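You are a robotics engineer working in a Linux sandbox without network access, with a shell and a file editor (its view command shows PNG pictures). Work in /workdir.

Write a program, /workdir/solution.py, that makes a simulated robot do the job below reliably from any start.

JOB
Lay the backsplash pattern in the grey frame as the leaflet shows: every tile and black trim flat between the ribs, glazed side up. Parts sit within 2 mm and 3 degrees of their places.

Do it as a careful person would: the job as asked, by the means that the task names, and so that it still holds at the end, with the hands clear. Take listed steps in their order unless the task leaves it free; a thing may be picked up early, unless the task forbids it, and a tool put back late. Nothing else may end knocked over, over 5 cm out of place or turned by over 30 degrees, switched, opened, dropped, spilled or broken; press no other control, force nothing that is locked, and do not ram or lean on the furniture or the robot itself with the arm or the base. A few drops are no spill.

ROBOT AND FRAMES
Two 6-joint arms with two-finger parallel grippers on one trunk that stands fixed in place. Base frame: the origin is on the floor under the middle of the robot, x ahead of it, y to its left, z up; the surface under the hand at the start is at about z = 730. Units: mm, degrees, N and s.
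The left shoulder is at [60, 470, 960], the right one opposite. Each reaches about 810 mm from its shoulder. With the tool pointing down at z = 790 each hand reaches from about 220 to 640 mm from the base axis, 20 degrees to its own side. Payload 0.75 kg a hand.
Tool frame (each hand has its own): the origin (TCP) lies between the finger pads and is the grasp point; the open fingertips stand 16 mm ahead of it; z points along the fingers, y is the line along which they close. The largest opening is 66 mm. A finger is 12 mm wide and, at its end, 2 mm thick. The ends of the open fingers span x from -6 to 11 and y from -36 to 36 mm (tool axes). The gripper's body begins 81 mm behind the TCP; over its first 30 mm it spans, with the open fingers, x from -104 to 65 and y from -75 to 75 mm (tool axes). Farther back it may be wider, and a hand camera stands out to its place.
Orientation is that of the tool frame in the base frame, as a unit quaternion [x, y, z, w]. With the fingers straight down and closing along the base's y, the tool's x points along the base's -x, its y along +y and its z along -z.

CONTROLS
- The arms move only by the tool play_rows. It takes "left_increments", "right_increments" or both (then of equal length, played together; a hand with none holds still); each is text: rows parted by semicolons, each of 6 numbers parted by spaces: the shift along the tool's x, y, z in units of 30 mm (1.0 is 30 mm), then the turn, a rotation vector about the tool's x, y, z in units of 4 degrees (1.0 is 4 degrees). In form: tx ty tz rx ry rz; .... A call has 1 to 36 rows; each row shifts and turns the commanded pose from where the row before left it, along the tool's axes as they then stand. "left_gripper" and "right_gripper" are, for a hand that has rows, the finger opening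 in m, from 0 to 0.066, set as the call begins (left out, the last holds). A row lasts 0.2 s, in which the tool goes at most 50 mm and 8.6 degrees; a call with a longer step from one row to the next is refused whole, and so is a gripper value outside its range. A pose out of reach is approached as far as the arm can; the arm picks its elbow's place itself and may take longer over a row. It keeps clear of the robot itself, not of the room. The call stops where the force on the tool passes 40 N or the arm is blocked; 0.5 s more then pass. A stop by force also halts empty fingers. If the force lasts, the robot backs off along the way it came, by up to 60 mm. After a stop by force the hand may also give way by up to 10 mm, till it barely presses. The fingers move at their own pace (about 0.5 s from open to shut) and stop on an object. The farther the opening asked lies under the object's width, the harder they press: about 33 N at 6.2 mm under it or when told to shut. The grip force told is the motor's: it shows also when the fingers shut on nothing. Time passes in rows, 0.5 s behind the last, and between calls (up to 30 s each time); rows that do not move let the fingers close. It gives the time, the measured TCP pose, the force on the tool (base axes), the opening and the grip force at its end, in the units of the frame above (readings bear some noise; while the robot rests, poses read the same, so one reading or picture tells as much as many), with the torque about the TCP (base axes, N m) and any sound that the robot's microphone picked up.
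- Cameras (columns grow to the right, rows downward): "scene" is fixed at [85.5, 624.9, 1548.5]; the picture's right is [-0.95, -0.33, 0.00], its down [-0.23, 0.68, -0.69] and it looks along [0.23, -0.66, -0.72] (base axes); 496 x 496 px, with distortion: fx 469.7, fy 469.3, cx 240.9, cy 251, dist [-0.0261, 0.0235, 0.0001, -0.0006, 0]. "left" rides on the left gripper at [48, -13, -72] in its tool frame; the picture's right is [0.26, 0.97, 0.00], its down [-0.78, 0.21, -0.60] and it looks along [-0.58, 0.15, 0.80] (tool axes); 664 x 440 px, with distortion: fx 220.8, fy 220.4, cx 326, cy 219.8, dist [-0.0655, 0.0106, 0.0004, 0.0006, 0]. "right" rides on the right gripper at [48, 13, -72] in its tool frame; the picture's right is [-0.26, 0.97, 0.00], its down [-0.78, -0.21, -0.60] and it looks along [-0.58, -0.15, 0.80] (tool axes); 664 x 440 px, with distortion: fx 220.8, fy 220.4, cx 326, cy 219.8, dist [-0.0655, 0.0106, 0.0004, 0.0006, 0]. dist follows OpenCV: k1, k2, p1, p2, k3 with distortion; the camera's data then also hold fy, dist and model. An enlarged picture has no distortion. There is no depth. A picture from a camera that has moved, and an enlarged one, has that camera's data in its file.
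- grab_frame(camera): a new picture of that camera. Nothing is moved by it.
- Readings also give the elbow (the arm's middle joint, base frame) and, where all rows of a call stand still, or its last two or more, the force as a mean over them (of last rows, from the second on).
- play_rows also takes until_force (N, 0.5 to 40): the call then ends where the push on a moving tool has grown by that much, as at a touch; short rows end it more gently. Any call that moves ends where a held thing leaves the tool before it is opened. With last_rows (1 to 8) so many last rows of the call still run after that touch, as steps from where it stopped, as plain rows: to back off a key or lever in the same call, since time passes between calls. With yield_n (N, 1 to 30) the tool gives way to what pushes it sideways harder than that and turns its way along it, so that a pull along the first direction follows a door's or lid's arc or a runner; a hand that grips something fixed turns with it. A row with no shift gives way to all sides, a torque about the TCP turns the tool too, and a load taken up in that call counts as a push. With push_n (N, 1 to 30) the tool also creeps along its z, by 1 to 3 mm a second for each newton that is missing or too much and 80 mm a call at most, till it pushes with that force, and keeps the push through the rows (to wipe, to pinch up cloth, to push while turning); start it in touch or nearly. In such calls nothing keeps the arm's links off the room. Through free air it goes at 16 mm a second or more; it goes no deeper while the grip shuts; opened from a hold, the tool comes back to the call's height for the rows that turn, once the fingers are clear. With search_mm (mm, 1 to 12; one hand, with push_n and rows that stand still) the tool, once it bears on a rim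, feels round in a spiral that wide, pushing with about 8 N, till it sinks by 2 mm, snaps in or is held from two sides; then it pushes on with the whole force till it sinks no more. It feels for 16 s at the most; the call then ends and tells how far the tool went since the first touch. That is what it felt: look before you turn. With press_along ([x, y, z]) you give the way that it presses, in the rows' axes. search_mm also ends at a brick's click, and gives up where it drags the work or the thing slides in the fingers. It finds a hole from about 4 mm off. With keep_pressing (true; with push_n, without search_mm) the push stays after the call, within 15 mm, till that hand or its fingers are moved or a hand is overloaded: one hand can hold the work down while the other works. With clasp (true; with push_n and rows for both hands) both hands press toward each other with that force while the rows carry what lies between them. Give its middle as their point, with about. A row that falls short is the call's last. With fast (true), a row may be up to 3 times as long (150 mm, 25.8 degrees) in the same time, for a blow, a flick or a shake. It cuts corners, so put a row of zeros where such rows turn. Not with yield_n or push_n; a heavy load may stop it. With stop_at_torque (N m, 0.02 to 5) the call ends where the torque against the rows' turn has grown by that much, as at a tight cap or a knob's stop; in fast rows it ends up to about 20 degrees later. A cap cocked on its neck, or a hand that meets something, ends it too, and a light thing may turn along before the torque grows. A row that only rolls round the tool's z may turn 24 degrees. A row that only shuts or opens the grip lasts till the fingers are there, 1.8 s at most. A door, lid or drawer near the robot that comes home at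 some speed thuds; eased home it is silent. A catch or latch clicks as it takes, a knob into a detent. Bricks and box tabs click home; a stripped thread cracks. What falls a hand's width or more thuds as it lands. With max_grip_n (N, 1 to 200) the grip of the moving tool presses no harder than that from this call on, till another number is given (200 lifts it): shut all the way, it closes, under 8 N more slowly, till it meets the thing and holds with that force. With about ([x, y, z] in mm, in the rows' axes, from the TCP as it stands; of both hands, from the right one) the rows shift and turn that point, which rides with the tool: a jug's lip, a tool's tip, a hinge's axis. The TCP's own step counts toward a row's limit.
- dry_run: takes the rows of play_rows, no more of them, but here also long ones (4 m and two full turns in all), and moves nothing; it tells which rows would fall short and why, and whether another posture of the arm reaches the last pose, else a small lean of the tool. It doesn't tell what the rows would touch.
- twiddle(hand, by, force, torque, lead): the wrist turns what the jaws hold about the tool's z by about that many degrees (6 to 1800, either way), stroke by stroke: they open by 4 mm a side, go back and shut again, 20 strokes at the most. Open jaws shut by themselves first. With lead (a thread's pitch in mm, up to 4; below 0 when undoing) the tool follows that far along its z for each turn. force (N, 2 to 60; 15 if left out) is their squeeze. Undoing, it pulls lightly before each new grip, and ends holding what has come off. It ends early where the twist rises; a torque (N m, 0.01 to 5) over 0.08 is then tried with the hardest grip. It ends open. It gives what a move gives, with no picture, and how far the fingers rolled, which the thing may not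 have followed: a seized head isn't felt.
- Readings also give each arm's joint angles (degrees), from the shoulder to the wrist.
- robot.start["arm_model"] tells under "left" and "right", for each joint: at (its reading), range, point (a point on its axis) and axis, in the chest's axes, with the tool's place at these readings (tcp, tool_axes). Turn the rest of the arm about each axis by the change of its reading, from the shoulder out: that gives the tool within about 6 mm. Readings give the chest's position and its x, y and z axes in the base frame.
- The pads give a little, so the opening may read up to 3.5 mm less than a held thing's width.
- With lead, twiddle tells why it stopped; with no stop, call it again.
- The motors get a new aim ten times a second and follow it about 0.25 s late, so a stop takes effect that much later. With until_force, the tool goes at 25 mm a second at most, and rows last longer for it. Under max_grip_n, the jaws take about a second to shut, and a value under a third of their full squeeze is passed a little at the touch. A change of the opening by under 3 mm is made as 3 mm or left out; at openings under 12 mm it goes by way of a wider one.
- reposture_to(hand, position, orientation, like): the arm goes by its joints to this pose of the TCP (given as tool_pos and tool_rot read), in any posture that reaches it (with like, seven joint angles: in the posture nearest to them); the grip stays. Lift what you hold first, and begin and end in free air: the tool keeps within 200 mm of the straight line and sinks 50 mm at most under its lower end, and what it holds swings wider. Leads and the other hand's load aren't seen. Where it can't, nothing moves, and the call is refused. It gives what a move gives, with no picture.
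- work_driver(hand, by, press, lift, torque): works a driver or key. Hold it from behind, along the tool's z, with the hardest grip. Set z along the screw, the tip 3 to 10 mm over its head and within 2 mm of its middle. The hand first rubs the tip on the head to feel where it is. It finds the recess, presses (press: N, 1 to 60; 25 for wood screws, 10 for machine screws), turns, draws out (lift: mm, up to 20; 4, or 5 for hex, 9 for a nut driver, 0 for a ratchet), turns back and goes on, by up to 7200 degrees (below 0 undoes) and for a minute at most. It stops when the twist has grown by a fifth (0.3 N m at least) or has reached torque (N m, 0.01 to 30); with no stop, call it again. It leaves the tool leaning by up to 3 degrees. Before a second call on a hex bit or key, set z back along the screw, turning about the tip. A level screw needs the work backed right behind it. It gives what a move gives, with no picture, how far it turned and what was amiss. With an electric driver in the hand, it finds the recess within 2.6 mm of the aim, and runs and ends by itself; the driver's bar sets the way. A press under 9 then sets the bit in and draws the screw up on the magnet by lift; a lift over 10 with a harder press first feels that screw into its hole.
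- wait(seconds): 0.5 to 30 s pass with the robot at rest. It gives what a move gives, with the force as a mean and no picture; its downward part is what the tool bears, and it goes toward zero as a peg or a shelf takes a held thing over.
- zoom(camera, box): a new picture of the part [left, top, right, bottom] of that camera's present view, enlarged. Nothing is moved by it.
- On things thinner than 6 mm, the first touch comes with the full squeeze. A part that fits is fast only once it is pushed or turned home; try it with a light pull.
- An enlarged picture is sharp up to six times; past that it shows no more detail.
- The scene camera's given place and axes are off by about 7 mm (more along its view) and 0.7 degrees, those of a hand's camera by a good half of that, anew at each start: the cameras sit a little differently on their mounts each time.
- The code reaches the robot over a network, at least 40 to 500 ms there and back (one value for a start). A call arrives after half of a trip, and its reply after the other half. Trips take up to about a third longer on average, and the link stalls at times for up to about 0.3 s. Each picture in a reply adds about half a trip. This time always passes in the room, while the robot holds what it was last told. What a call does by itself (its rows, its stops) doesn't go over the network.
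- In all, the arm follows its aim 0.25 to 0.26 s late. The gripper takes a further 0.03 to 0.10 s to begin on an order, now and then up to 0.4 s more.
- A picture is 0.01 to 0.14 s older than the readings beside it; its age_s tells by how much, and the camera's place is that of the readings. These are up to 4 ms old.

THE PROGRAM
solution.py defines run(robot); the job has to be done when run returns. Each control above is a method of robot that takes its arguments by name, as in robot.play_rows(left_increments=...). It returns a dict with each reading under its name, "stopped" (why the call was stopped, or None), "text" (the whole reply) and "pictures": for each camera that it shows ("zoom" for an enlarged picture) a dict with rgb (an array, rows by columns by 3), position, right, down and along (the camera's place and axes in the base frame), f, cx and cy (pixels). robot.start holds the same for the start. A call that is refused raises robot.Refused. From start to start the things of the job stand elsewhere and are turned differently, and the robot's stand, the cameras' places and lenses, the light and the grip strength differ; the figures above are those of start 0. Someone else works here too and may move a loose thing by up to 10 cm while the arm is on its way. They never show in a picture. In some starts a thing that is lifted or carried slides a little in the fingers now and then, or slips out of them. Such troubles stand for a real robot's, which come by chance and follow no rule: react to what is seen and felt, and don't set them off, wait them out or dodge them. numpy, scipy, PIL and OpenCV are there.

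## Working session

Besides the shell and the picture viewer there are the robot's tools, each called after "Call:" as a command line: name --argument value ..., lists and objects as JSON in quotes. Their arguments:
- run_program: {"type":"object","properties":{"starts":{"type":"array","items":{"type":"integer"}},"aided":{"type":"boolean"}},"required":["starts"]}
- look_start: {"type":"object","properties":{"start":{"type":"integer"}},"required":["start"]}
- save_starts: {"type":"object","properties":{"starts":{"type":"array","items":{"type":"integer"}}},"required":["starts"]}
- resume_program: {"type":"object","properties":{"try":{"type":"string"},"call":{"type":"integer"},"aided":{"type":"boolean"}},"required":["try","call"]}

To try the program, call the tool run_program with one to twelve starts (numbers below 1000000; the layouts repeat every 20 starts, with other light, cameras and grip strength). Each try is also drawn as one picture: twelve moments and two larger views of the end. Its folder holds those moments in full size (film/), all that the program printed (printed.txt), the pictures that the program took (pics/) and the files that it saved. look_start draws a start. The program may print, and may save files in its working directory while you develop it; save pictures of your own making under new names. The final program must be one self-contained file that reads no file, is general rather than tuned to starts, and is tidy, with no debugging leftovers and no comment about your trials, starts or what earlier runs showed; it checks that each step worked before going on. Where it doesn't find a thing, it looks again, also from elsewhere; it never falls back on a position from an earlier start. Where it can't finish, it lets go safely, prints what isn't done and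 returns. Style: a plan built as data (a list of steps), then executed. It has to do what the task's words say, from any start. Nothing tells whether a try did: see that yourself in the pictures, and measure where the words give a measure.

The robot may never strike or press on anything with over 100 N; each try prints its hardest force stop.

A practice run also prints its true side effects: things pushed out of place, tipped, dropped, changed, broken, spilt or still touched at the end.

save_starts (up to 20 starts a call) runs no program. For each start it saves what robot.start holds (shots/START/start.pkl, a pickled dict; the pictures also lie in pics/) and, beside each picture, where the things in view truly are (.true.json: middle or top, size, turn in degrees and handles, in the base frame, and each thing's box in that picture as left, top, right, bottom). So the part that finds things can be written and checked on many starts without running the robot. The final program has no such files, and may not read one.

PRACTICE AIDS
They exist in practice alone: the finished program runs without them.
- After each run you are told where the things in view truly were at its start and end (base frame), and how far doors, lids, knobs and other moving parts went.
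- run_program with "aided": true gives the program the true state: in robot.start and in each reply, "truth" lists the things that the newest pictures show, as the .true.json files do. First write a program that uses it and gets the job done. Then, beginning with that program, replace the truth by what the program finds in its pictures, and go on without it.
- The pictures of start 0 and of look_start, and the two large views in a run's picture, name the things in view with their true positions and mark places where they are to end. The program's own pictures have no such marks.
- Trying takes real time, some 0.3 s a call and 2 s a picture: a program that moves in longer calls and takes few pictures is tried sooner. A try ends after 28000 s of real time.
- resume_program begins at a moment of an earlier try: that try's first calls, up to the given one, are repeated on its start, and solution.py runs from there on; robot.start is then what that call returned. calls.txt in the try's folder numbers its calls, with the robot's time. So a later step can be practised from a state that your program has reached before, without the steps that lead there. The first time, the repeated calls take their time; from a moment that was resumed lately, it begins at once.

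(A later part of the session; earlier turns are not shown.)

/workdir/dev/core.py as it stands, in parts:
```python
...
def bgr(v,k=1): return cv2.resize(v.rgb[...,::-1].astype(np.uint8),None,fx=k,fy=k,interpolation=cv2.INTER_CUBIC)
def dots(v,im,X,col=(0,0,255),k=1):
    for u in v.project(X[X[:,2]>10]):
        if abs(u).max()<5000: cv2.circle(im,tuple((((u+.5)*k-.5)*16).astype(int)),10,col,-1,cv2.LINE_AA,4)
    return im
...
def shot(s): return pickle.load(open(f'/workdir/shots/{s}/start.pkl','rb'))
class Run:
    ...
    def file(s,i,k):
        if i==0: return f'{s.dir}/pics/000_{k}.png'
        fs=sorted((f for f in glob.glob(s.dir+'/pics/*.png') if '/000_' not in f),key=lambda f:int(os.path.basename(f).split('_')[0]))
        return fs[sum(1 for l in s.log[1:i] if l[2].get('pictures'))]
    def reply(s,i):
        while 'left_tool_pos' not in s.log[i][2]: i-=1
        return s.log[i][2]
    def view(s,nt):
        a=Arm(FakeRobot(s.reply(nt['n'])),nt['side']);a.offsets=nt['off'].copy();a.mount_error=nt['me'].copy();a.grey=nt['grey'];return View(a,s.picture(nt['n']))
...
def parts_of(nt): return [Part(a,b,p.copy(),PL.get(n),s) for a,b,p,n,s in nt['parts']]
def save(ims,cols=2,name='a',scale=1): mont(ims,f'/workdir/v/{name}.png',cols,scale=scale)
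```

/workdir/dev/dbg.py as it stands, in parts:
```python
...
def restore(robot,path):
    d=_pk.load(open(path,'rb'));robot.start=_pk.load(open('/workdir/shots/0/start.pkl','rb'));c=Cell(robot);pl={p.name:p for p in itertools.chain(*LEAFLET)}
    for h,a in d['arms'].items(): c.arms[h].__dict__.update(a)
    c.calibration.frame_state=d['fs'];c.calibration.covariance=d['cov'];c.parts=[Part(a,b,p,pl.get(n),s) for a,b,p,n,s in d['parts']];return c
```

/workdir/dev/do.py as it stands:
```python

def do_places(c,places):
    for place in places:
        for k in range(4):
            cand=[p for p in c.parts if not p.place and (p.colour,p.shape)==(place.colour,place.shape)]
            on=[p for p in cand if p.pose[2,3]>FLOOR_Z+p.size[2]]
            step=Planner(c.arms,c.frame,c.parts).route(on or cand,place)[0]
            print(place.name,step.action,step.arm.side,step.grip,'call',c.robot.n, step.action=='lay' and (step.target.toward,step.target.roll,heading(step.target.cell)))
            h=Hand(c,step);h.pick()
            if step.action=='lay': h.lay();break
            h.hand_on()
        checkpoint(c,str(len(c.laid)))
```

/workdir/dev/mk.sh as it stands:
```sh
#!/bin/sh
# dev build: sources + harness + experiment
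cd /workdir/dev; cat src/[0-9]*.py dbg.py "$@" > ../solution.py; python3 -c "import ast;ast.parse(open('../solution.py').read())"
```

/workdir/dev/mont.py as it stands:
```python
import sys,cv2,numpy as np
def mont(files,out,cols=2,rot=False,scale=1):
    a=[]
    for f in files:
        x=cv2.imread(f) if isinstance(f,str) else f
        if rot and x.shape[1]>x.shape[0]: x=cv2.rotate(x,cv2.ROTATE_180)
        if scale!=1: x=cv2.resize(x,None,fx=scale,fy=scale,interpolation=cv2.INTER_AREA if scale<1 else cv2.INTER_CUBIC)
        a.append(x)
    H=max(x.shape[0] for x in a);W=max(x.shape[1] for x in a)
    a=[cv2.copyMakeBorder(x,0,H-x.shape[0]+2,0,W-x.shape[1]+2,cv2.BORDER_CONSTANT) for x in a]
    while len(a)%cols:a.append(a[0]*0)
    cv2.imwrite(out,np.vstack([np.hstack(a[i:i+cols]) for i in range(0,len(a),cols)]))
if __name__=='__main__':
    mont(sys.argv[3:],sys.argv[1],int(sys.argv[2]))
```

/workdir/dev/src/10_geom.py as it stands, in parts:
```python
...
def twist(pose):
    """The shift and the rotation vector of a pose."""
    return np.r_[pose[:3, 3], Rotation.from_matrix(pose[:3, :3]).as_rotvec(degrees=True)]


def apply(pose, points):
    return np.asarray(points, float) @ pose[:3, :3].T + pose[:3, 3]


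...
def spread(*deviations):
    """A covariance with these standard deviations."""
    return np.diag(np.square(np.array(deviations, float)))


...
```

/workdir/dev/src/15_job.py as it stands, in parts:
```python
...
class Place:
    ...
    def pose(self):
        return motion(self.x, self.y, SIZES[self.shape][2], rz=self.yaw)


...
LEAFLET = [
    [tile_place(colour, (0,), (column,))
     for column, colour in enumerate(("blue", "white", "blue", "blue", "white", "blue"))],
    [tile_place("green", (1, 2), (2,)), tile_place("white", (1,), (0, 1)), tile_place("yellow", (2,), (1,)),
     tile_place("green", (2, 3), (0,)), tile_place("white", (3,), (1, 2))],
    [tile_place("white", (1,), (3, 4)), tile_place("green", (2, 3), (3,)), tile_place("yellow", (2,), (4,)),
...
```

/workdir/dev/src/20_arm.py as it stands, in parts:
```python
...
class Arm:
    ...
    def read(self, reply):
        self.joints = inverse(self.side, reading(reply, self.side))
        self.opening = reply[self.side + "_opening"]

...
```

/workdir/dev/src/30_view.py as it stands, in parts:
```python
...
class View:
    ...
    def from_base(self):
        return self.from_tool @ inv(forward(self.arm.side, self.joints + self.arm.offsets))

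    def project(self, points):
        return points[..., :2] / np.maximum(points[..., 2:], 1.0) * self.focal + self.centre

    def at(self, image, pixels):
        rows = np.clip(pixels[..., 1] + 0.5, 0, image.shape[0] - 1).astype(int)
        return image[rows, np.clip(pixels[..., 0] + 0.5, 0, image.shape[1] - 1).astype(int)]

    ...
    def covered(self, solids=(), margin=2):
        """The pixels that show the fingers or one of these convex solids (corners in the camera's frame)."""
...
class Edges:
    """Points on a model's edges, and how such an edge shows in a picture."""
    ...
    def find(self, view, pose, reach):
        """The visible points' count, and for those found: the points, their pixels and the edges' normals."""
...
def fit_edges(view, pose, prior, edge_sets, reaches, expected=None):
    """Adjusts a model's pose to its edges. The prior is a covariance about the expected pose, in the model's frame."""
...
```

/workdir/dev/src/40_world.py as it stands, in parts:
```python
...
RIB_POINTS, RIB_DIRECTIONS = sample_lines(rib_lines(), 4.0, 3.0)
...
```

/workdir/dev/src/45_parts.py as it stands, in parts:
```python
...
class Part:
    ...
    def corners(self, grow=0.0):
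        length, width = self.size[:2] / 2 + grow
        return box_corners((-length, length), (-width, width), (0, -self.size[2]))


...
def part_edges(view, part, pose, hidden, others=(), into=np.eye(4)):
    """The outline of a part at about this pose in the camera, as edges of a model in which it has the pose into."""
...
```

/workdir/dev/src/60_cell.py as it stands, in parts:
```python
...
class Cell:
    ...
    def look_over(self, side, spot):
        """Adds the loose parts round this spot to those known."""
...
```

Call:
resume_program --try "009_start16" --call 28 --aided true

```text
start 16: the program ran to its end; ended at 403 s after 252 calls; force stops 0; side effects: none; picture: runs/011_start16/film.png
truly, at the start (base frame, mm): setting frame middle [455.0, 40.0, 750.0], turned -90.0 degrees; long tile middle [405.0, 279.0, 748.0], turned 3.0 degrees; long tile middle [405.0, 445.0, 748.0], turned -2.0 degrees; long tile middle [523.0, 362.0, 748.0], turned 0.0 degrees; long tile middle [287.0, 279.0, 748.0], turned 2.0 degrees; square tile middle [445.0, -285.0, 748.0], turned -93.0 degrees; long tile middle [405.0, 362.0, 748.0], turned 3.0 degrees; long tile middle [530.0, 289.0, 748.0], turned 171.0 degrees; long tile middle [287.0, 362.0, 748.0], turned 0.0 degrees; long tile middle [523.0, 445.0, 748.0], turned 2.0 degrees; square tile middle [365.0, -365.0, 748.0], turned -93.0 degrees; square tile middle [285.0, -285.0, 748.0], turned -87.0 degrees; square tile middle [445.0, -365.0, 748.0], turned -92.0 degrees; square tile middle [525.0, -285.0, 748.0], turned -90.0 degrees; square tile middle [285.0, -365.0, 748.0], turned -88.0 degrees; square tile middle [525.0, -365.0, 748.0], turned -93.0 degrees
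truly, at the end (base frame, mm): setting frame middle [455.0, 40.0, 750.0], turned -90.0 degrees; long tile middle [405.0, 279.0, 748.0], turned 3.0 degrees; long tile middle [405.0, 445.0, 748.0], turned -2.0 degrees; long tile middle [455.0, 64.0, 760.0], turned 0.0 degrees; long tile middle [479.0, 136.0, 760.0], turned -90.0 degrees; square tile middle [445.0, -285.0, 748.0], turned -93.0 degrees; long tile middle [405.0, 362.0, 748.0], turned 3.0 degrees; long tile middle [530.0, 289.0, 748.0], turned 171.0 degrees; long tile middle [287.0, 362.0, 748.0], turned 0.0 degrees; long tile middle [523.0, 445.0, 748.0], turned 2.0 degrees; square tile middle [365.0, -365.0, 748.0], turned -93.0 degrees; square tile middle [527.0, -80.0, 760.0], turned -90.0 degrees; square tile middle [527.0, -32.0, 760.0], turned -90.0 degrees; square tile middle [527.0, 63.0, 760.0], turned 0.0 degrees; square tile middle [527.0, 160.0, 760.0], turned 90.0 degrees; square tile middle [527.0, 112.0, 760.0], turned 0.0 degrees
 [0. 0. 0.] yaw 0 tilt 0 frame [455.0, 40.0] -90.0
checkpoint 7 call 224
white long tile at row 2, column 1 lay left Grip(lean=0, offset=0) call 224 (array([ 1, -1]), 13, np.float64(-90.00000000000001))
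   part 132 132 moved [ 1.71  0.86 -2.53  0.19  0.42 -0.12]
   part 130 132 moved [-0.06  0.3   0.29 -0.02 -0.1  -0.03]
   grasp miss [-0.21  0.58  0.88 -0.03  0.12 -0.13]
   held 92 111 moved [-0.3  -0.08 -0.4  -0.04 -0.15 -0.18]
   held 96 112 moved [ 0.08  0.01 -0.11  0.16 -0.1   0.03]
   frame left 371 552 moved [ 0.5  -0.01 -1.34  0.13 -0.13 -0.04]
   gap hover [ 4.24  1.87 13.08] aim [3.5 3. ]
   gap above [3.28 3.65 7.1 ] [-0.21 -0.1   0.29]
   held 103 111 moved [-0.07 -0.02  0.2  -0.31  0.18 -0.02]
   frame left 321 496 moved [ 0.02 -0.12  0.03  0.12 -0.1  -0.06]
   gap landed [3.32 3.73 1.02] [-0.24  0.17 -0.01] [-0.02 -0.61  0.3   0.29 -0.48 -0.17]
   gap [ 3.47  4.18 -0.33] aimed [-0.38  0.03 -1.  ] [ 0.23  0.28 -0.21] [-0.49 -0.65  0.31 -0.03 -0.41 -0.59]
   gap [ 3.47  4.18 -0.33] aimed [-0.83 -0.12 -1.  ] [ 0.23  0.28 -0.21] [-0.54 -0.65  0.24 -0.62 -0.36 -0.63]
   gap [ 3.39  4.14 -0.22] aimed [-1.43 -0.72 -1.  ] [ 0.23  0.12 -0.2 ] [-0.68 -0.58  0.12 -0.48 -0.15 -0.83]
   gap [ 3.4   4.02 -0.2 ] aimed [-2.11 -1.36 -1.  ] [0.23 0.14 0.05] [-0.76 -0.62  0.02 -0.5   0.56 -0.65]
   gap [ 3.27  3.83 -0.13] aimed [-2.7  -2.08 -1.  ] [0.15 0.07 0.13] [-0.89 -0.61  0.01 -0.33  0.56 -0.8 ]
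   gap [ 3.2   3.64 -0.11] aimed [-3.43 -2.87 -1.  ] [0.14 0.08 0.29] [-0.98 -0.59 -0.06 -0.33  0.59 -0.73]
   gap [ 3.21  3.46 -0.14] aimed [-3.8  -3.36 -1.  ] [0.06 0.17 0.45] [-1.02 -0.64  0.01 -0.3   0.42 -0.64]
   gap [ 3.17  3.32 -0.13] aimed [-3.79 -3.54 -1.  ] [0.07 0.18 0.53] [-1.02 -0.65  0.11 -0.31  0.43 -0.54]
   gap [ 3.21  3.22 -0.18] aimed [-3.83 -3.68 -1.  ] [0.14 0.09 0.53] [-1.03 -0.59 -0.04 -0.33  0.66 -0.52]
   gap [ 1.73  0.08 -0.08] aimed [-3.79 -3.78 -1.  ] [-0.25  0.34  0.76] [-0.71 -0.59 -0.51 -0.17 -0.   -0.11]
   gap [ 0.04  0.7  -0.17] aimed [-5.05 -4.1  -1.  ] [0.39 0.26 0.11] [-0.59 -0.53 -0.72 -0.2  -0.07 -0.23]
   gap [ 0.14  0.69 -0.93] aimed [-5.05 -4.1  -1.  ] [0.14 0.08 0.85] [-0.71 -0.55 -0.86 -0.42  0.76  0.19]
   frame left 457 681 moved [-0.31 -0.18  0.    0.06 -0.06 -0.03]
   part 132 132 moved [ 0.23 -0.29  0.46 -0.48 -0.02 -0.37]
   RESULT white long tile at row 2, column 1 [ 0.23 -0.26  0.43 -0.48 -0.02 -0.37] TRUE [0. 0. 0.] yaw 0 tilt 0 frame [455.0, 40.0] -90.0
checkpoint 8 call 252
calls 252 real s 489 robot s 403.0
```

```bash
cd /workdir; grep -E "gap|RESULT|lay |Trace|Error" runs/011*/printed.txt | cut -c1-170
```

```text
blue square tile at row 1, column 1 lay left Grip(lean=0, offset=0) call 15 (array([1, 1]), 10, np.float64(0.0))
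   gap hover [ 3.74 -1.17 12.66] aim [3.5 3. ]
   gap above [4.42 3.6  7.26] [ 0.09  0.05 -0.02]
   gap landed [4.47 2.76 0.18] [0.31 0.43 0.16] [ 0.29 -0.3  -0.1  -0.22 -0.26  0.41]
   gap [3.57 1.21 0.07] aimed [ 0.77 -0.94 -1.  ] [-0.13  0.26 -0.13] [ 0.48 -2.04 -0.5   0.03 -0.    0.17]
   gap [ 1.26 -0.58  0.56] aimed [-0.73 -1.67 -1.  ] [ 0.04  0.08 -0.6 ] [ 0.44  0.01 -1.22  0.07  0.31 -0.27]
   gap [-0.07 -0.53  0.17] aimed [-2.73 -1.67 -1.  ] [ 0.03  0.38 -0.17] [ 0.42 -0.18 -0.91  0.2  -0.06  0.08]
   gap seated [ 0.36 -0.35  0.67]
   RESULT blue square tile at row 1, column 1 [-0.11  0.29  1.29 -1.27  2.69  0.15] TRUE [0. 0. 0.] yaw 0 tilt 0 frame [455.0, 40.0] -90.0
white square tile at row 1, column 2 lay left Grip(lean=0, offset=0) call 61 (array([-1, -1]), 10, np.float64(-90.00000000000001))
   gap hover [ 3.54  3.34 19.69] aim [3.5 3. ]
   gap above [4.5  3.   7.43] [ 0.02  0.02 -0.06]
   gap landed [5.95 3.75 1.42] [ 0.6   1.17 -0.1 ] [ 0.18 -0.11  0.02 -0.51 -0.12  0.43]
   gap [ 3.83  0.93 -0.14] aimed [ 2.25  0.05 -1.  ] [ 0.54 -0.3  -0.17] [ 0.16 -1.93 -0.3  -0.43  0.35  0.32]
   gap [-0.18 -0.58 -0.18] aimed [-0.47 -1.67 -1.  ] [ 0.43 -0.39 -0.2 ] [-0.01 -1.82 -0.51 -0.22  1.11  0.  ]
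   gap seated [ 0.1  -0.63 -0.32]
   RESULT white square tile at row 1, column 2 [ 0.49 -0.58  0.05  0.92  1.86  0.18] TRUE [0. 0. 0.] yaw 0 tilt 0 frame [455.0, 40.0] -90.0
blue square tile at row 1, column 3 lay left Grip(lean=0, offset=0) call 101 (array([-1, -1]), 10, np.float64(-90.00000000000001))
   gap hover [ 1.81  5.38 15.96] aim [3.5 3. ]
   gap above [4.   3.82 9.32] [0.12 0.04 0.18]
   gap landed [5.48 5.25 0.94] [ 0.76 -0.63  0.17] [ 0.29 -0.21 -0.75 -0.31  0.38  0.49]
   gap [2.32 2.81 0.78] aimed [ 1.78  1.55 -1.  ] [ 0.18 -0.22  0.23] [ 0.22 -2.   -0.18 -0.24 -0.04  0.51]
   gap [ 0.55  0.83 -0.8 ] aimed [-1.98 -1.49 -1.  ] [ 0.32 -0.58  0.22] [ 0.16 -2.4   0.31  0.15 -0.23  0.42]
   gap [-0.31  0.1  -1.  ] aimed [-2.73 -2.27 -1.  ] [ 0.3  -0.59  0.03] [ 0.12 -2.4   0.26  0.18 -0.18  0.23]
   gap seated [-0.62 -0.82  0.12]
   RESULT blue square tile at row 1, column 3 [ 1.06  0.12 -0.7   0.41  1.75  0.34] TRUE [0. 0. 0.] yaw 0 tilt 0 frame [455.0, 40.0] -90.0
blue square tile at row 1, column 4 lay right Grip(lean=16, offset=0) call 125 (array([-1, -1]), 13, np.float64(0.0))
   gap hover [ 0.39 -3.87  7.56] aim [3.5 3. ]
   gap above [3.24 2.27 7.48] [ 0.13  0.21 -0.28]
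   gap landed [4.01 2.9  1.86] [0.73 0.46 0.6 ] [ 0.06 -0.15 -0.9  -0.53 -0.04  0.4 ]
   gap [ 1.   -0.7   0.44] aimed [ 0.31 -0.8  -1.  ] [ 0.59 -0.11  0.28] [ 0.12 -2.28 -0.8  -0.69  0.43  0.47]
   gap [-0.95 -0.92  0.64] aimed [-2.13 -0.8  -1.  ] [-0.01 -0.3  -0.34] [-0.04 -0.61  0.64  0.06  0.09 -0.47]
   gap seated [-0.72 -0.38  0.45]
   RESULT blue square tile at row 1, column 4 [-0.28 -0.7  -0.12  0.39 -0.49 -0.11] TRUE [ 0. 47.  0.] yaw 0 tilt 0 frame [455.0, 40.0] -90.0
white square tile at row 1, column 5 lay right Grip(lean=0, offset=0) call 152 (array([-1, -1]), 17, np.float64(0.0))
   gap hover [ 3.19  4.31 10.03] aim [3.5 3. ]
   gap above [1.35 1.05 9.46] [-0.28  0.27 -0.09]
   gap landed [4.76 3.73 1.06] [ 0.25 -0.27  0.27] [-0.34 -0.67 -0.44  0.13 -0.43 -0.29]
   gap [ 1.88  2.   -0.16] aimed [ 1.06  0.03 -1.  ] [ 0.47 -0.31 -0.12] [-0.39 -2.82  0.53  0.06 -0.51 -0.57]
   gap [ 0.03  0.28 -0.35] aimed [-2.13 -1.02 -1.  ] [ 0.48 -0.76 -0.1 ] [-0.19 -2.52 -0.09 -0.09  0.18 -0.55]
   gap seated [ 0.34  0.38 -0.35]
   RESULT white square tile at row 1, column 5 [0.23 0.   0.3  0.55 1.37 0.65] TRUE [0. 0. 0.] yaw 0 tilt 0 frame [455.0, 40.0] -90.0
blue square tile at row 1, column 6 lay right Grip(lean=0, offset=0) call 174 (array([-1, -1]), 13, np.float64(0.0))
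   gap hover [-4.86 -1.41 12.08] aim [3.5 3. ]
   gap above [4.05 2.6  8.45] [-0.09 -0.1  -0.06]
   gap landed [2.62 2.67 1.94] [-0.2  -0.31 -0.15] [-0.09  0.27 -0.54  0.06  0.24 -0.38]
   gap [-0.54  0.21  1.89] aimed [-1.08 -0.8  -1.  ] [-0.2  -0.19 -0.24] [-0.21 -2.04  0.39  0.55 -0.41 -0.91]
   gap [-0.69  0.09  1.83] aimed [-1.53 -0.8  -1.6 ] [-0.08 -0.3  -0.23] [-0.17 -1.84  0.16  0.49 -0.2  -0.81]
   gap [-0.09  0.18  0.92] aimed [-1.53 -0.8  -2.2 ] [ 0.48 -0.28 -0.12] [ 0.03  0.18 -0.19 -0.17  0.28 -0.13]
   gap seated [ 0.83  0.67 -0.68]
   gap [ 0.85  0.88 -0.98] aimed [-1.53 -0.8  -2.2 ] [ 0.22 -0.54  0.01] [ 0.01 -0.22 -0.78 -0.03  0.52 -0.27]
   gap [-0.11  0.34 -0.8 ] aimed [-2.13 -1.4  -2.2 ] [ 0.11 -0.3   0.1 ] [-0.13 -2.34  0.67  0.28  0.03 -0.34]
   gap seated [-0.31  0.29 -0.42]
   RESULT blue square tile at row 1, column 6 [-0.86 -0.84  1.46  0.56  1.51  0.51] TRUE [0. 0. 0.] yaw 0 tilt 0 frame [455.0, 40.0] -90.0
green long tile at row 2, column 3 lay left Grip(lean=0, offset=0) call 201 (array([1, 1]), 10, np.float64(0.0))
   gap hover [ 3.87  6.52 17.86] aim [3.5 3. ]
   gap above [3.08 3.99 9.06] [-0.1  -0.18 -0.1 ]
   gap landed [ 2.13  2.72 -0.35] [-0.03 -0.4  -0.07] [ 0.16 -0.36 -0.43 -0.3   0.15 -0.03]
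   gap [ 2.04  2.88 -0.51] aimed [-1.57 -0.98 -1.  ] [ 0.13  0.01 -0.68] [ 0.82 -0.35 -0.86 -0.38  0.43 -0.08]
   gap [ 0.52  0.31 -0.91] aimed [-2.26 -1.42 -1.  ] [ 0.26  0.2  -0.3 ] [ 0.59 -0.46 -0.69 -0.34  0.1   0.01]
   gap [ 0.06  0.13 -1.29] aimed [-2.95 -1.67 -1.  ] [0.13 0.27 0.17] [ 0.56 -0.51 -0.65 -0.18 -0.47  0.45]
   gap seated [-0.17 -0.22 -0.57]
   RESULT green long tile at row 2, column 3 [-0.97 -0.33  0.96 -0.34 -1.19 -0.02] TRUE [0. 0. 0.] yaw 0 tilt 0 frame [455.0, 40.0] -90.0
white long tile at row 2, column 1 lay left Grip(lean=0, offset=0) call 224 (array([ 1, -1]), 13, np.float64(-90.00000000000001))
   gap hover [ 4.24  1.87 13.08] aim [3.5 3. ]
   gap above [3.28 3.65 7.1 ] [-0.21 -0.1   0.29]
   gap landed [3.32 3.73 1.02] [-0.24  0.17 -0.01] [-0.02 -0.61  0.3   0.29 -0.48 -0.17]
   gap [ 3.47  4.18 -0.33] aimed [-0.38  0.03 -1.  ] [ 0.23  0.28 -0.21] [-0.49 -0.65  0.31 -0.03 -0.41 -0.59]
   gap [ 3.47  4.18 -0.33] aimed [-0.83 -0.12 -1.  ] [ 0.23  0.28 -0.21] [-0.54 -0.65  0.24 -0.62 -0.36 -0.63]
   gap [ 3.39  4.14 -0.22] aimed [-1.43 -0.72 -1.  ] [ 0.23  0.12 -0.2 ] [-0.68 -0.58  0.12 -0.48 -0.15 -0.83]
   gap [ 3.4   4.02 -0.2 ] aimed [-2.11 -1.36 -1.  ] [0.23 0.14 0.05] [-0.76 -0.62  0.02 -0.5   0.56 -0.65]
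   gap [ 3.27  3.83 -0.13] aimed [-2.7  -2.08 -1.  ] [0.15 0.07 0.13] [-0.89 -0.61  0.01 -0.33  0.56 -0.8 ]
   gap [ 3.2   3.64 -0.11] aimed [-3.43 -2.87 -1.  ] [0.14 0.08 0.29] [-0.98 -0.59 -0.06 -0.33  0.59 -0.73]
   gap [ 3.21  3.46 -0.14] aimed [-3.8  -3.36 -1.  ] [0.06 0.17 0.45] [-1.02 -0.64  0.01 -0.3   0.42 -0.64]
   gap [ 3.17  3.32 -0.13] aimed [-3.79 -3.54 -1.  ] [0.07 0.18 0.53] [-1.02 -0.65  0.11 -0.31  0.43 -0.54]
   gap [ 3.21  3.22 -0.18] aimed [-3.83 -3.68 -1.  ] [0.14 0.09 0.53] [-1.03 -0.59 -0.04 -0.33  0.66 -0.52]
   gap [ 1.73  0.08 -0.08] aimed [-3.79 -3.78 -1.  ] [-0.25  0.34  0.76] [-0.71 -0.59 -0.51 -0.17 -0.   -0.11]
   gap [ 0.04  0.7  -0.17] aimed [-5.05 -4.1  -1.  ] [0.39 0.26 0.11] [-0.59 -0.53 -0.72 -0.2  -0.07 -0.23]
   gap [ 0.14  0.69 -0.93] aimed [-5.05 -4.1  -1.  ] [0.14 0.08 0.85] [-0.71 -0.55 -0.86 -0.42  0.76  0.19]
   RESULT white long tile at row 2, column 1 [ 0.23 -0.26  0.43 -0.48 -0.02 -0.37] TRUE [0. 0. 0.] yaw 0 tilt 0 frame [455.0, 40.0] -90.0
```

```bash
cd /workdir/dev; head -3 ../runs/011*/calls.txt; tail -2 ../runs/011*/calls.txt; python3 - <<'E'
from core import *
r=Run(11)
import collections
d=collections.defaultdict(list)
for l in r.log[1:]: d[l[0]].append(l[3])
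for k,v in d.items(): print(k,len(v),round(sum(v)))
E
cat > e8.py <<'E'
def main(robot):
    c=restore(robot,'/workdir/runs/011_start16/cp_8.pkl')
    for side,sp in(('right',(-60,-230)),('left',(-30,250))): c.look_over(side,apply(c.frame,(*sp,0)))
    print(len(c.parts))
    do_places(c,list(itertools.chain(*LEAFLET))[8:])
E
./mk.sh do.py e8.py
```

```text
1 4.3 s reposture_to
2 5.9 s reposture_to
3 8.8 s play_rows
279 403.0 s play_rows
280 403.1 s grab_frame
play_rows 184 352
grab_frame 68 45
```

Call:
resume_program --try "011_start16" --call 280 --aided true

```text
start 16: the program ran to its end; ended at 641 s after 151 calls; force stops 0; side effects: none; picture: runs/012_start16/film.png
truly, at the start (base frame, mm): setting frame middle [455.0, 40.0, 750.0], turned -90.0 degrees; long tile middle [405.0, 279.0, 748.0], turned 3.0 degrees; long tile middle [405.0, 445.0, 748.0], turned -2.0 degrees; long tile middle [523.0, 362.0, 748.0], turned 0.0 degrees; long tile middle [287.0, 279.0, 748.0], turned 2.0 degrees; square tile middle [445.0, -285.0, 748.0], turned -93.0 degrees; long tile middle [405.0, 362.0, 748.0], turned 3.0 degrees; long tile middle [530.0, 289.0, 748.0], turned 171.0 degrees; long tile middle [287.0, 362.0, 748.0], turned 0.0 degrees; long tile middle [523.0, 445.0, 748.0], turned 2.0 degrees; square tile middle [365.0, -365.0, 748.0], turned -93.0 degrees; square tile middle [285.0, -285.0, 748.0], turned -87.0 degrees; square tile middle [445.0, -365.0, 748.0], turned -92.0 degrees; square tile middle [525.0, -285.0, 748.0], turned -90.0 degrees; square tile middle [285.0, -365.0, 748.0], turned -88.0 degrees; square tile middle [525.0, -365.0, 748.0], turned -93.0 degrees
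truly, at the end (base frame, mm): setting frame middle [455.0, 40.0, 750.0], turned -90.0 degrees; long tile middle [383.0, 88.0, 760.0], turned -90.0 degrees; long tile middle [407.0, 16.0, 760.0], turned 0.0 degrees; long tile middle [455.0, 64.0, 760.0], turned 0.0 degrees; long tile middle [479.0, 136.0, 760.0], turned -90.0 degrees; square tile middle [431.0, 112.0, 760.0], turned 0.0 degrees; long tile middle [480.0, -8.0, 760.0], turned -90.0 degrees; long tile middle [530.0, 289.0, 748.0], turned 171.0 degrees; long tile middle [407.0, 160.0, 760.0], turned 0.0 degrees; long tile middle [523.0, 445.0, 748.0], turned 2.0 degrees; square tile middle [436.0, -31.0, 766.0], turned 1.0 degrees; square tile middle [527.0, -80.0, 760.0], turned -90.0 degrees; square tile middle [527.0, -32.0, 760.0], turned -90.0 degrees; square tile middle [527.0, 64.0, 760.0], turned 0.0 degrees; square tile middle [527.0, 160.0, 760.0], turned 90.0 degrees; square tile middle [527.0, 112.0, 760.0], turned 0.0 degrees
 0.06  0.11 -0.03 -0.04]
   frame right 323 647 moved [ 0.58 -0.48 -0.4  -0.18 -0.03 -0.13]
   gap landed [ 2.65  4.22 -0.2 ] [-0.06 -0.19 -0.03] [-0.27 -0.3  -0.23 -0.02 -0.16  0.05]
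   gap [ 2.35  4.2  -0.19] aimed [-1.05  0.52 -1.  ] [ 0.18  0.23 -0.17] [ 0.51 -0.26 -0.65 -0.07 -0.22  0.39]
   gap [ 1.23  4.72 -0.08] aimed [-1.95 -0.1  -1.  ] [ 0.1   0.15 -0.19] [ 0.58 -0.39 -0.22 -0.29 -0.56  0.46]
   gap [ 0.54  4.86 -0.01] aimed [-2.73 -0.18 -1.  ] [-0.08  0.15 -0.12] [ 0.55 -0.28 -0.21 -0.14 -0.39  0.42]
   gap [ 0.44  4.85 -0.11] aimed [-3.33 -0.64 -1.  ] [-0.08  0.15 -0.12] [ 0.62 -0.31 -0.3  -0.   -0.29  0.47]
   gap [ 0.47  4.92 -0.11] aimed [-3.93 -1.25 -1.  ] [-0.07  0.14 -0.04] [ 0.72 -0.21 -0.39 -0.01 -0.24  0.64]
   gap [ 0.44  4.91 -0.09] aimed [-4.53 -1.78 -1.  ] [ 0.08  0.48 -0.1 ] [ 0.76 -0.57  0.39 -0.01 -0.59  0.71]
   gap [-0.03  6.38  1.79] aimed [-4.83 -2.09 -1.  ] [-0.32  0.39 -0.12] [ 0.79 -2.38  0.33  0.3  -0.84  0.65]
   gap [0.24 7.16 0.51] aimed [-4.83 -0.62 -1.6 ] [-0.48  0.55 -0.1 ] [ 0.66 -0.33  0.07  0.56 -0.73  0.39]
   gap [0.49 7.2  0.  ] aimed [-4.83  0.16 -1.6 ] [-0.49  0.54  0.06] [ 0.62 -0.33 -0.28  0.58 -0.5   0.45]
   gap [ 0.49  7.2  -0.2 ] aimed [-4.83  0.2  -1.6 ] [-0.49  0.54  0.06] [ 0.61 -0.22 -0.3   0.58 -0.47  0.44]
   gap [ 0.49  7.3  -0.3 ] aimed [-4.83  0.2  -1.6 ] [-0.49  0.54  0.06] [ 0.62 -0.25 -0.27  0.58 -0.48  0.45]
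   gap [ 0.39  7.4  -0.8 ] aimed [-4.83  0.3  -1.6 ] [-0.49  0.54  0.06] [ 0.61 -0.33 -0.23  0.59 -0.45  0.43]
   frame right 476 984 moved [ 0.49  2.36 -0.4  -0.22 -0.04 -0.26]
   part 73 84 moved [ -0.24  -3.41   5.98 -10.33  -0.11   1.45]
   RESULT yellow square tile at row 3, column 5 [ -0.24  -3.41   5.98 -10.33  -0.11   1.45] TRUE [ 1. -5.  6.] yaw 1 tilt 17 frame [455.0, 40.0] -90.0
checkpoint 14 call 151
Traceback (most recent call last):
  File "solution.py", line 1218, in run
    try: main(r)
         ~~~~^^^
  File "solution.py", line 1258, in main
    do_places(c,list(itertools.chain(*LEAFLET))[8:])
    ~~~~~~~~~^^^^^^^^^^^^^^^^^^^^^^^^^^^^^^^^^^^^^^^
  File "solution.py", line 1248, in do_places
    step=Planner(c.arms,c.frame,c.parts).route(on or cand,place)[0]
         ~~~~~~~~~~~~~~~~~~~~~~~~~~~~~~~~~~~~~^^^^^^^^^^^^^^^^^^
  File "solution.py", line 901, in route
    ways = {arm: self.ways_in(arm, candidates[0], place) for arm in self.arms.values()}
                                   ~~~~~~~~~~^^^
IndexError: list index out of range

calls 151 real s 398 robot s 640.9
```

```bash
cd /workdir; grep -E "gap seated|RESULT|lay |hand on|Trace|Error|Fail|found" runs/012*/printed.txt | cut -c1-170
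```

```text
      found yellow square [ 450.78 -285.17  753.84    0.08    0.04   87.02]
      found yellow square [ 371.32 -365.35  753.79    0.12   -0.11   87.24]
      found black short trim [ 451.37 -216.51  763.75   -0.01    0.02    0.1 ]
      found black short trim [ 451.22 -170.71  763.79    0.06   -0.01  179.99]
      found green long [411.66 442.61 753.71   0.14   0.08 177.91]
      found white long [411.73 360.27 753.81   0.03   0.09   2.97]
      found white long [411.9  277.84 753.82  -0.01   0.09   2.99]
yellow square tile at row 3, column 2 lay right Grip(lean=22, offset=0) call 6 (array([-1,  1]), 13, np.float64(90.0))
   gap seated [ 0.46 -0.16 -0.75]
   RESULT yellow square tile at row 3, column 2 [ 0.1   0.72  0.18 -0.57  0.4  -0.5 ] TRUE [0. 0. 0.] yaw 0 tilt 0 frame [455.0, 40.0] -90.0
green long tile at row 3, column 1 lay left Grip(lean=0, offset=0) call 29 (array([1, 1]), 13, np.float64(0.0))
   gap seated [ 0.33  0.31 -0.57]
   RESULT green long tile at row 3, column 1 [-1.23 -0.33  1.95 -0.24 -4.15 -0.26] TRUE [0. 0. 0.] yaw 0 tilt 0 frame [455.0, 40.0] -90.0
white long tile at row 4, column 2 lay left Grip(lean=0, offset=0) call 57 (array([-1, -1]), 13, np.float64(-90.00000000000001))
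   gap seated [ 0.05 -0.18 -0.47]
   RESULT white long tile at row 4, column 2 [-0.6  -0.22  0.42 -0.05  0.18 -0.17] TRUE [0. 0. 0.] yaw 0 tilt 0 frame [455.0, 40.0] -90.0
white long tile at row 2, column 4 lay left Grip(lean=8, offset=0) call 75 (array([-1, -1]), 13, np.float64(-90.00000000000001))
   gap seated [-0.19 -0.33 -0.79]
   RESULT white long tile at row 2, column 4 [-0.15 -0.78  0.28  0.24  0.8   0.35] TRUE [0. 0. 0.] yaw 0 tilt 0 frame [455.0, 40.0] -90.0
green long tile at row 3, column 4 lay left Grip(lean=16, offset=0) call 97 (array([ 1, -1]), 13, np.float64(0.0))
   gap seated [ 0.4 -0.2  0.8]
   RESULT green long tile at row 3, column 4 [-0.31 -0.11  1.69 -2.05 -1.27 -0.84] TRUE [0. 0. 0.] yaw 0 tilt 0 frame [455.0, 40.0] -90.0
yellow square tile at row 3, column 5 lay right Grip(lean=0, offset=0) call 119 (array([1, 1]), 13, np.float64(90.0))
   RESULT yellow square tile at row 3, column 5 [ -0.24  -3.41   5.98 -10.33  -0.11   1.45] TRUE [ 1. -5.  6.] yaw 1 tilt 17 frame [455.0, 40.0] -90.0
Traceback (most recent call last):
IndexError: list index out of range
```

```bash
cd /workdir/dev; grep -E "frame " ../runs/012*/printed.txt | grep -v RESULT | cut -c1-90; cat >> core.py <<'E'
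def frame_edges(v,nt):
    parts=parts_of(nt);laid=[p for p in parts if p.place];pose=v.from_base@nt['frame']
    hidden=v.covered([apply(v.from_base@p.pose,p.corners(1.0)) for p in parts]);loose=v.covered([apply(v.from_base@p.pose,p.corners(2.0)) for p in parts if not p.place])
    return pose,[Edges(RIB_POINTS,RIB_DIRECTIONS,v.light,ridge_response,hidden)]+[part_edges(v,p,pose@p.seat,loose,laid,p.seat) for p in laid if not p.is_trim]
def show_edges(v,pose,sets,k=2,reach=3):
    im=bgr(v,k)
    for e in sets:
        X=apply(pose,e.points);ok=(X[:,2]>15)&(norm(X,axis=1)<2.3*v.focal)&~v.at(e.hidden,v.project(X));dots(v,im,X[ok],(0,0,255),k)
        for u in e.find(v,pose,reach)[2]: cv2.circle(im,tuple((((u+.5)*k-.5)*16).astype(int)),12,(0,255,0),-1,cv2.LINE_AA,4)
    return im
E
cat > q6.py <<'E'
from core import *
r=Run(int(sys.argv[1]));ims=[]
for nt in [n for n in r.notes if n['n'] in eval(sys.argv[2])]:
    v=r.view(nt);pose,sets=frame_edges(v,nt)
    f=fit_edges(v,pose,spread(1,1,1,.2,.2,.2),sets,(6,4,3,2,2));print(nt['n'],nt['tag'],f.agreeing,f.visible,twist(inv(pose)@f.pose),[(e.find(v,f.pose,2)[0],len(e.find(v,f.pose,2)[1])) for e in sets])
    ims.append(show_edges(v,f.pose,sets)[40:760,100:1350])
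save(ims,1)
E
python3 -c "
from core import *
print([(n['n'],n['tag']) for n in Run(12).notes][-14:])"
```

```text
   frame right 179 351 moved [-0.23 -0.17 -1.28 -0.24  0.19  0.07]
   frame right 195 347 moved [ 0.43  0.09  0.69 -0.2   0.13  0.14]
   frame right 204 335 moved [ 0.7  -0.08  0.41 -0.2   0.25  0.21]
   frame right 294 461 moved [-0.01  0.51  0.25 -0.04 -0.03  0.08]
   frame left 346 493 moved [ 0.6   0.11  0.48 -0.05  0.03  0.03]
   frame left 312 471 moved [ 0.27  0.32  0.16 -0.01  0.11 -0.03]
   frame left 310 472 moved [-0.02 -0.32  0.2  -0.04  0.09 -0.05]
   frame left 396 594 moved [-0.15  0.   -0.02  0.07  0.25 -0.05]
   frame left 390 617 moved [-0.4  -0.08  0.01  0.06  0.14 -0.19]
   frame left 333 621 moved [ 0.02 -0.19  0.21  0.14  0.07 -0.1 ]
   frame left 316 606 moved [-0.13  0.37  0.06  0.02  0.08 -0.16]
   frame left 484 830 moved [-0.21  0.51  0.53 -0.05  0.13 -0.14]
   frame left 194 310 moved [-0.04 -0.15  0.02 -0.08 -0.1   0.22]
   frame left 178 307 moved [-0.48  0.03  0.23  0.18 -0.02  0.27]
   frame left 143 295 moved [-1.44 -0.44 -1.09 -0.19 -1.32  0.21]
   frame left 288 435 moved [-1.15  0.39  0.15  0.13 -0.14  0.24]
   frame left 360 577 moved [-0.22  1.36 -1.69  0.2   0.17  0.01]
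   frame left 366 574 moved [ 0.38 -0.26  0.93 -0.14 -0.01 -0.1 ]
   frame left 385 561 moved [ 0.48  0.13  0.04 -0.09  0.   -0.07]
   frame left 438 781 moved [ 0.09 -0.07  0.52 -0.02 -0.08 -0.02]
   frame right 403 789 moved [ 0.62 -0.2  -0.44 -0.14 -0.1  -0.14]
   frame right 323 647 moved [ 0.58 -0.48 -0.4  -0.18 -0.03 -0.13]
   frame right 476 984 moved [ 0.49  2.36 -0.4  -0.22 -0.04 -0.26]
[(97, 'laid'), (99, 'pick'), (101, 'pick'), (105, 'lifted'), (107, 'hover'), (113, 'landed'), (116, 'seated'), (119, 'laid'), (122, 'pick'), (124, 'pick'), (128, 'lifted'), (130, 'hover'), (136, 'landed'), (151, 'laid')]
```

```bash
cd /workdir/dev; python3 q6.py 12 "(136,151)"
```

```text
136 landed 85 660 [ 1.13 -2.89  0.09  0.08 -0.   -0.49] [(109, 30), (14, 0), (12, 0), (17, 0), (60, 16), (0, 0), (84, 0), (5, 0), (67, 1), (79, 11), (60, 7), (45, 0), (63, 16), (45, 31)]
151 laid 86 973 [ 1.45  1.17 -2.43 -0.01 -0.15 -0.2 ] [(119, 39), (63, 1), (36, 0), (37, 0), (74, 2), (15, 0), (84, 0), (78, 2), (111, 0), (88, 32), (63, 0), (49, 0), (87, 2), (69, 21)]
```

View /workdir/v/a.png

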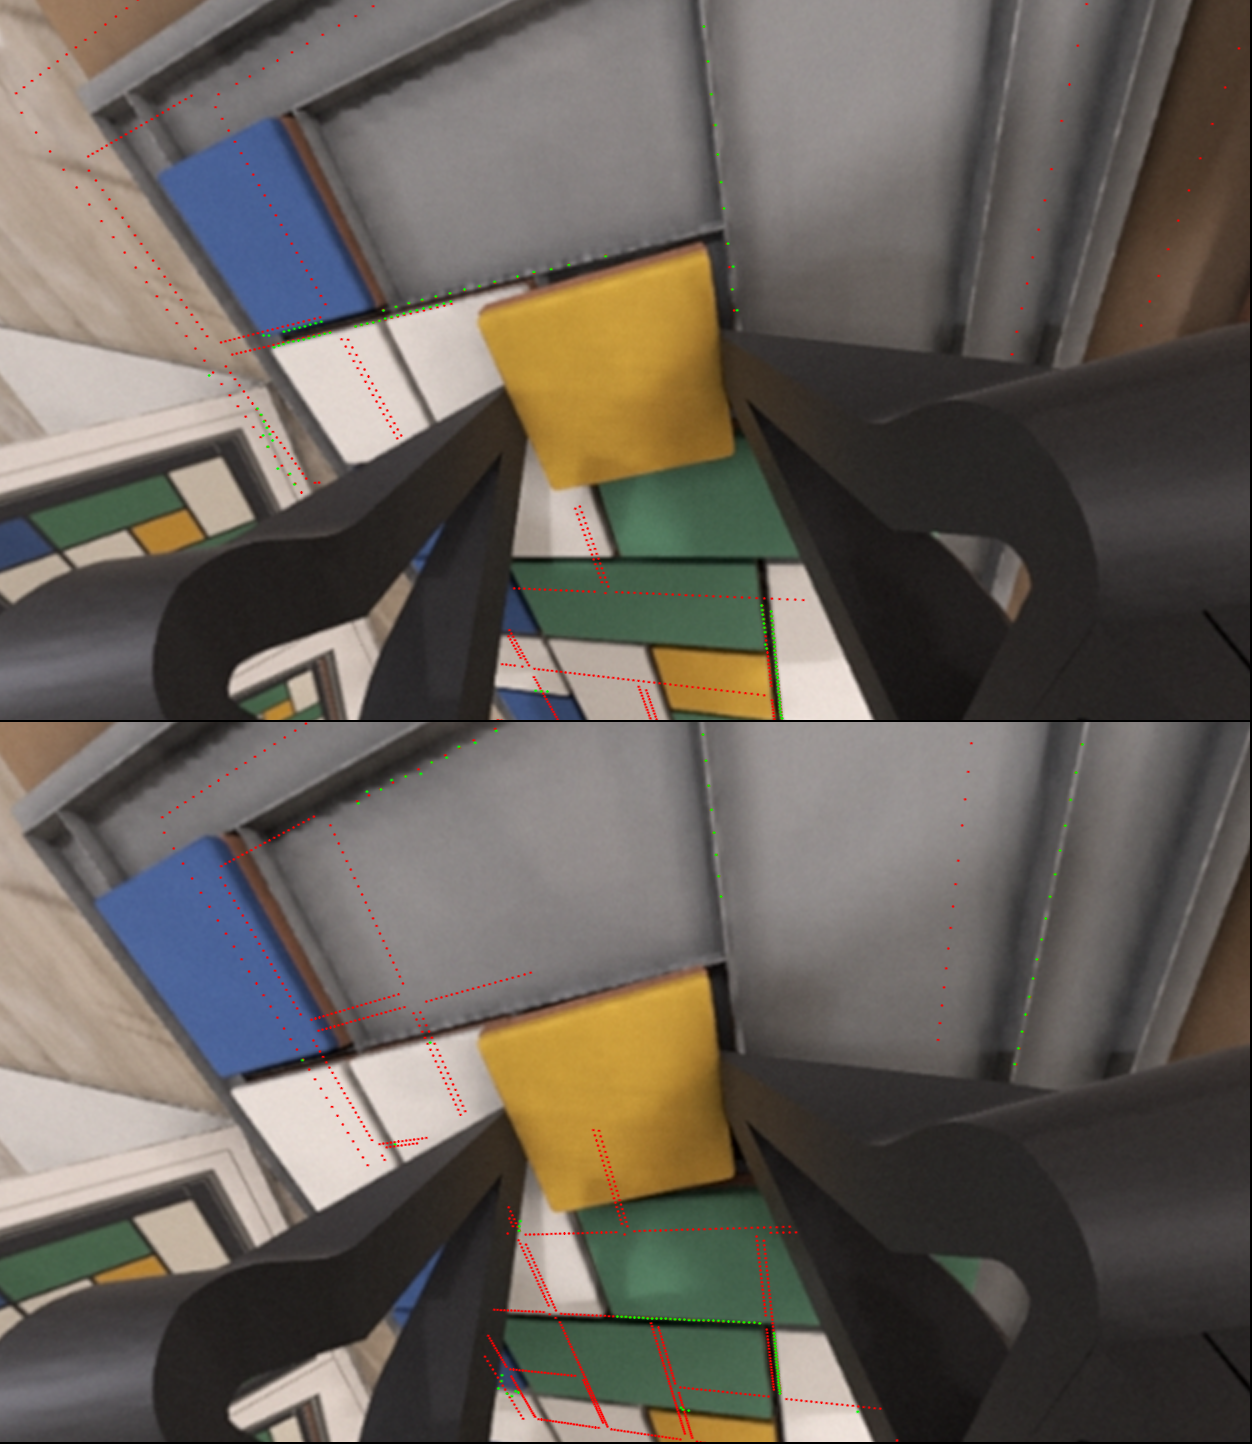

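```bash
cd /workdir/dev; ls ../runs/012*/pics | head -4; ls ../runs/012*/pics/*.png | wc -l; python3 - <<'E'
s=open('core.py').read()
s=s.replace("return fs[sum(1 for l in s.log[1:i] if l[2].get('pictures'))]","return fs[-sum(1 for l in s.log[i:] if l[2].get('pictures'))]")
s=s.replace("        while 'left_tool_pos' not in s.log[i][2]: i-=1\n        return s.log[i][2]","        while i and 'left_tool_pos' not in s.log[i][2]: i-=1\n        return s.log[i][2] if 'left_tool_pos' in s.log[i][2] else shot(0)")
open('core.py','w').write(s)
E
python3 q6.py 12 "(136,151)"
```

```text
323_left.json
323_left.png
326_right.json
326_right.png
44
136 landed 324 648 [ 0.59 -0.46 -0.42 -0.19 -0.04 -0.14] [(95, 94), (16, 16), (15, 15), (19, 18), (56, 56), (0, 0), (84, 50), (4, 0), (66, 66), (82, 74), (59, 34), (46, 35), (62, 42), (44, 44)]
151 laid 399 973 [ 0.45 -0.6   0.39  0.07  0.23  0.  ] [(118, 112), (63, 63), (36, 15), (36, 36), (77, 77), (17, 6), (84, 78), (76, 48), (111, 111), (88, 75), (63, 21), (49, 44), (88, 67), (68, 49)]
```

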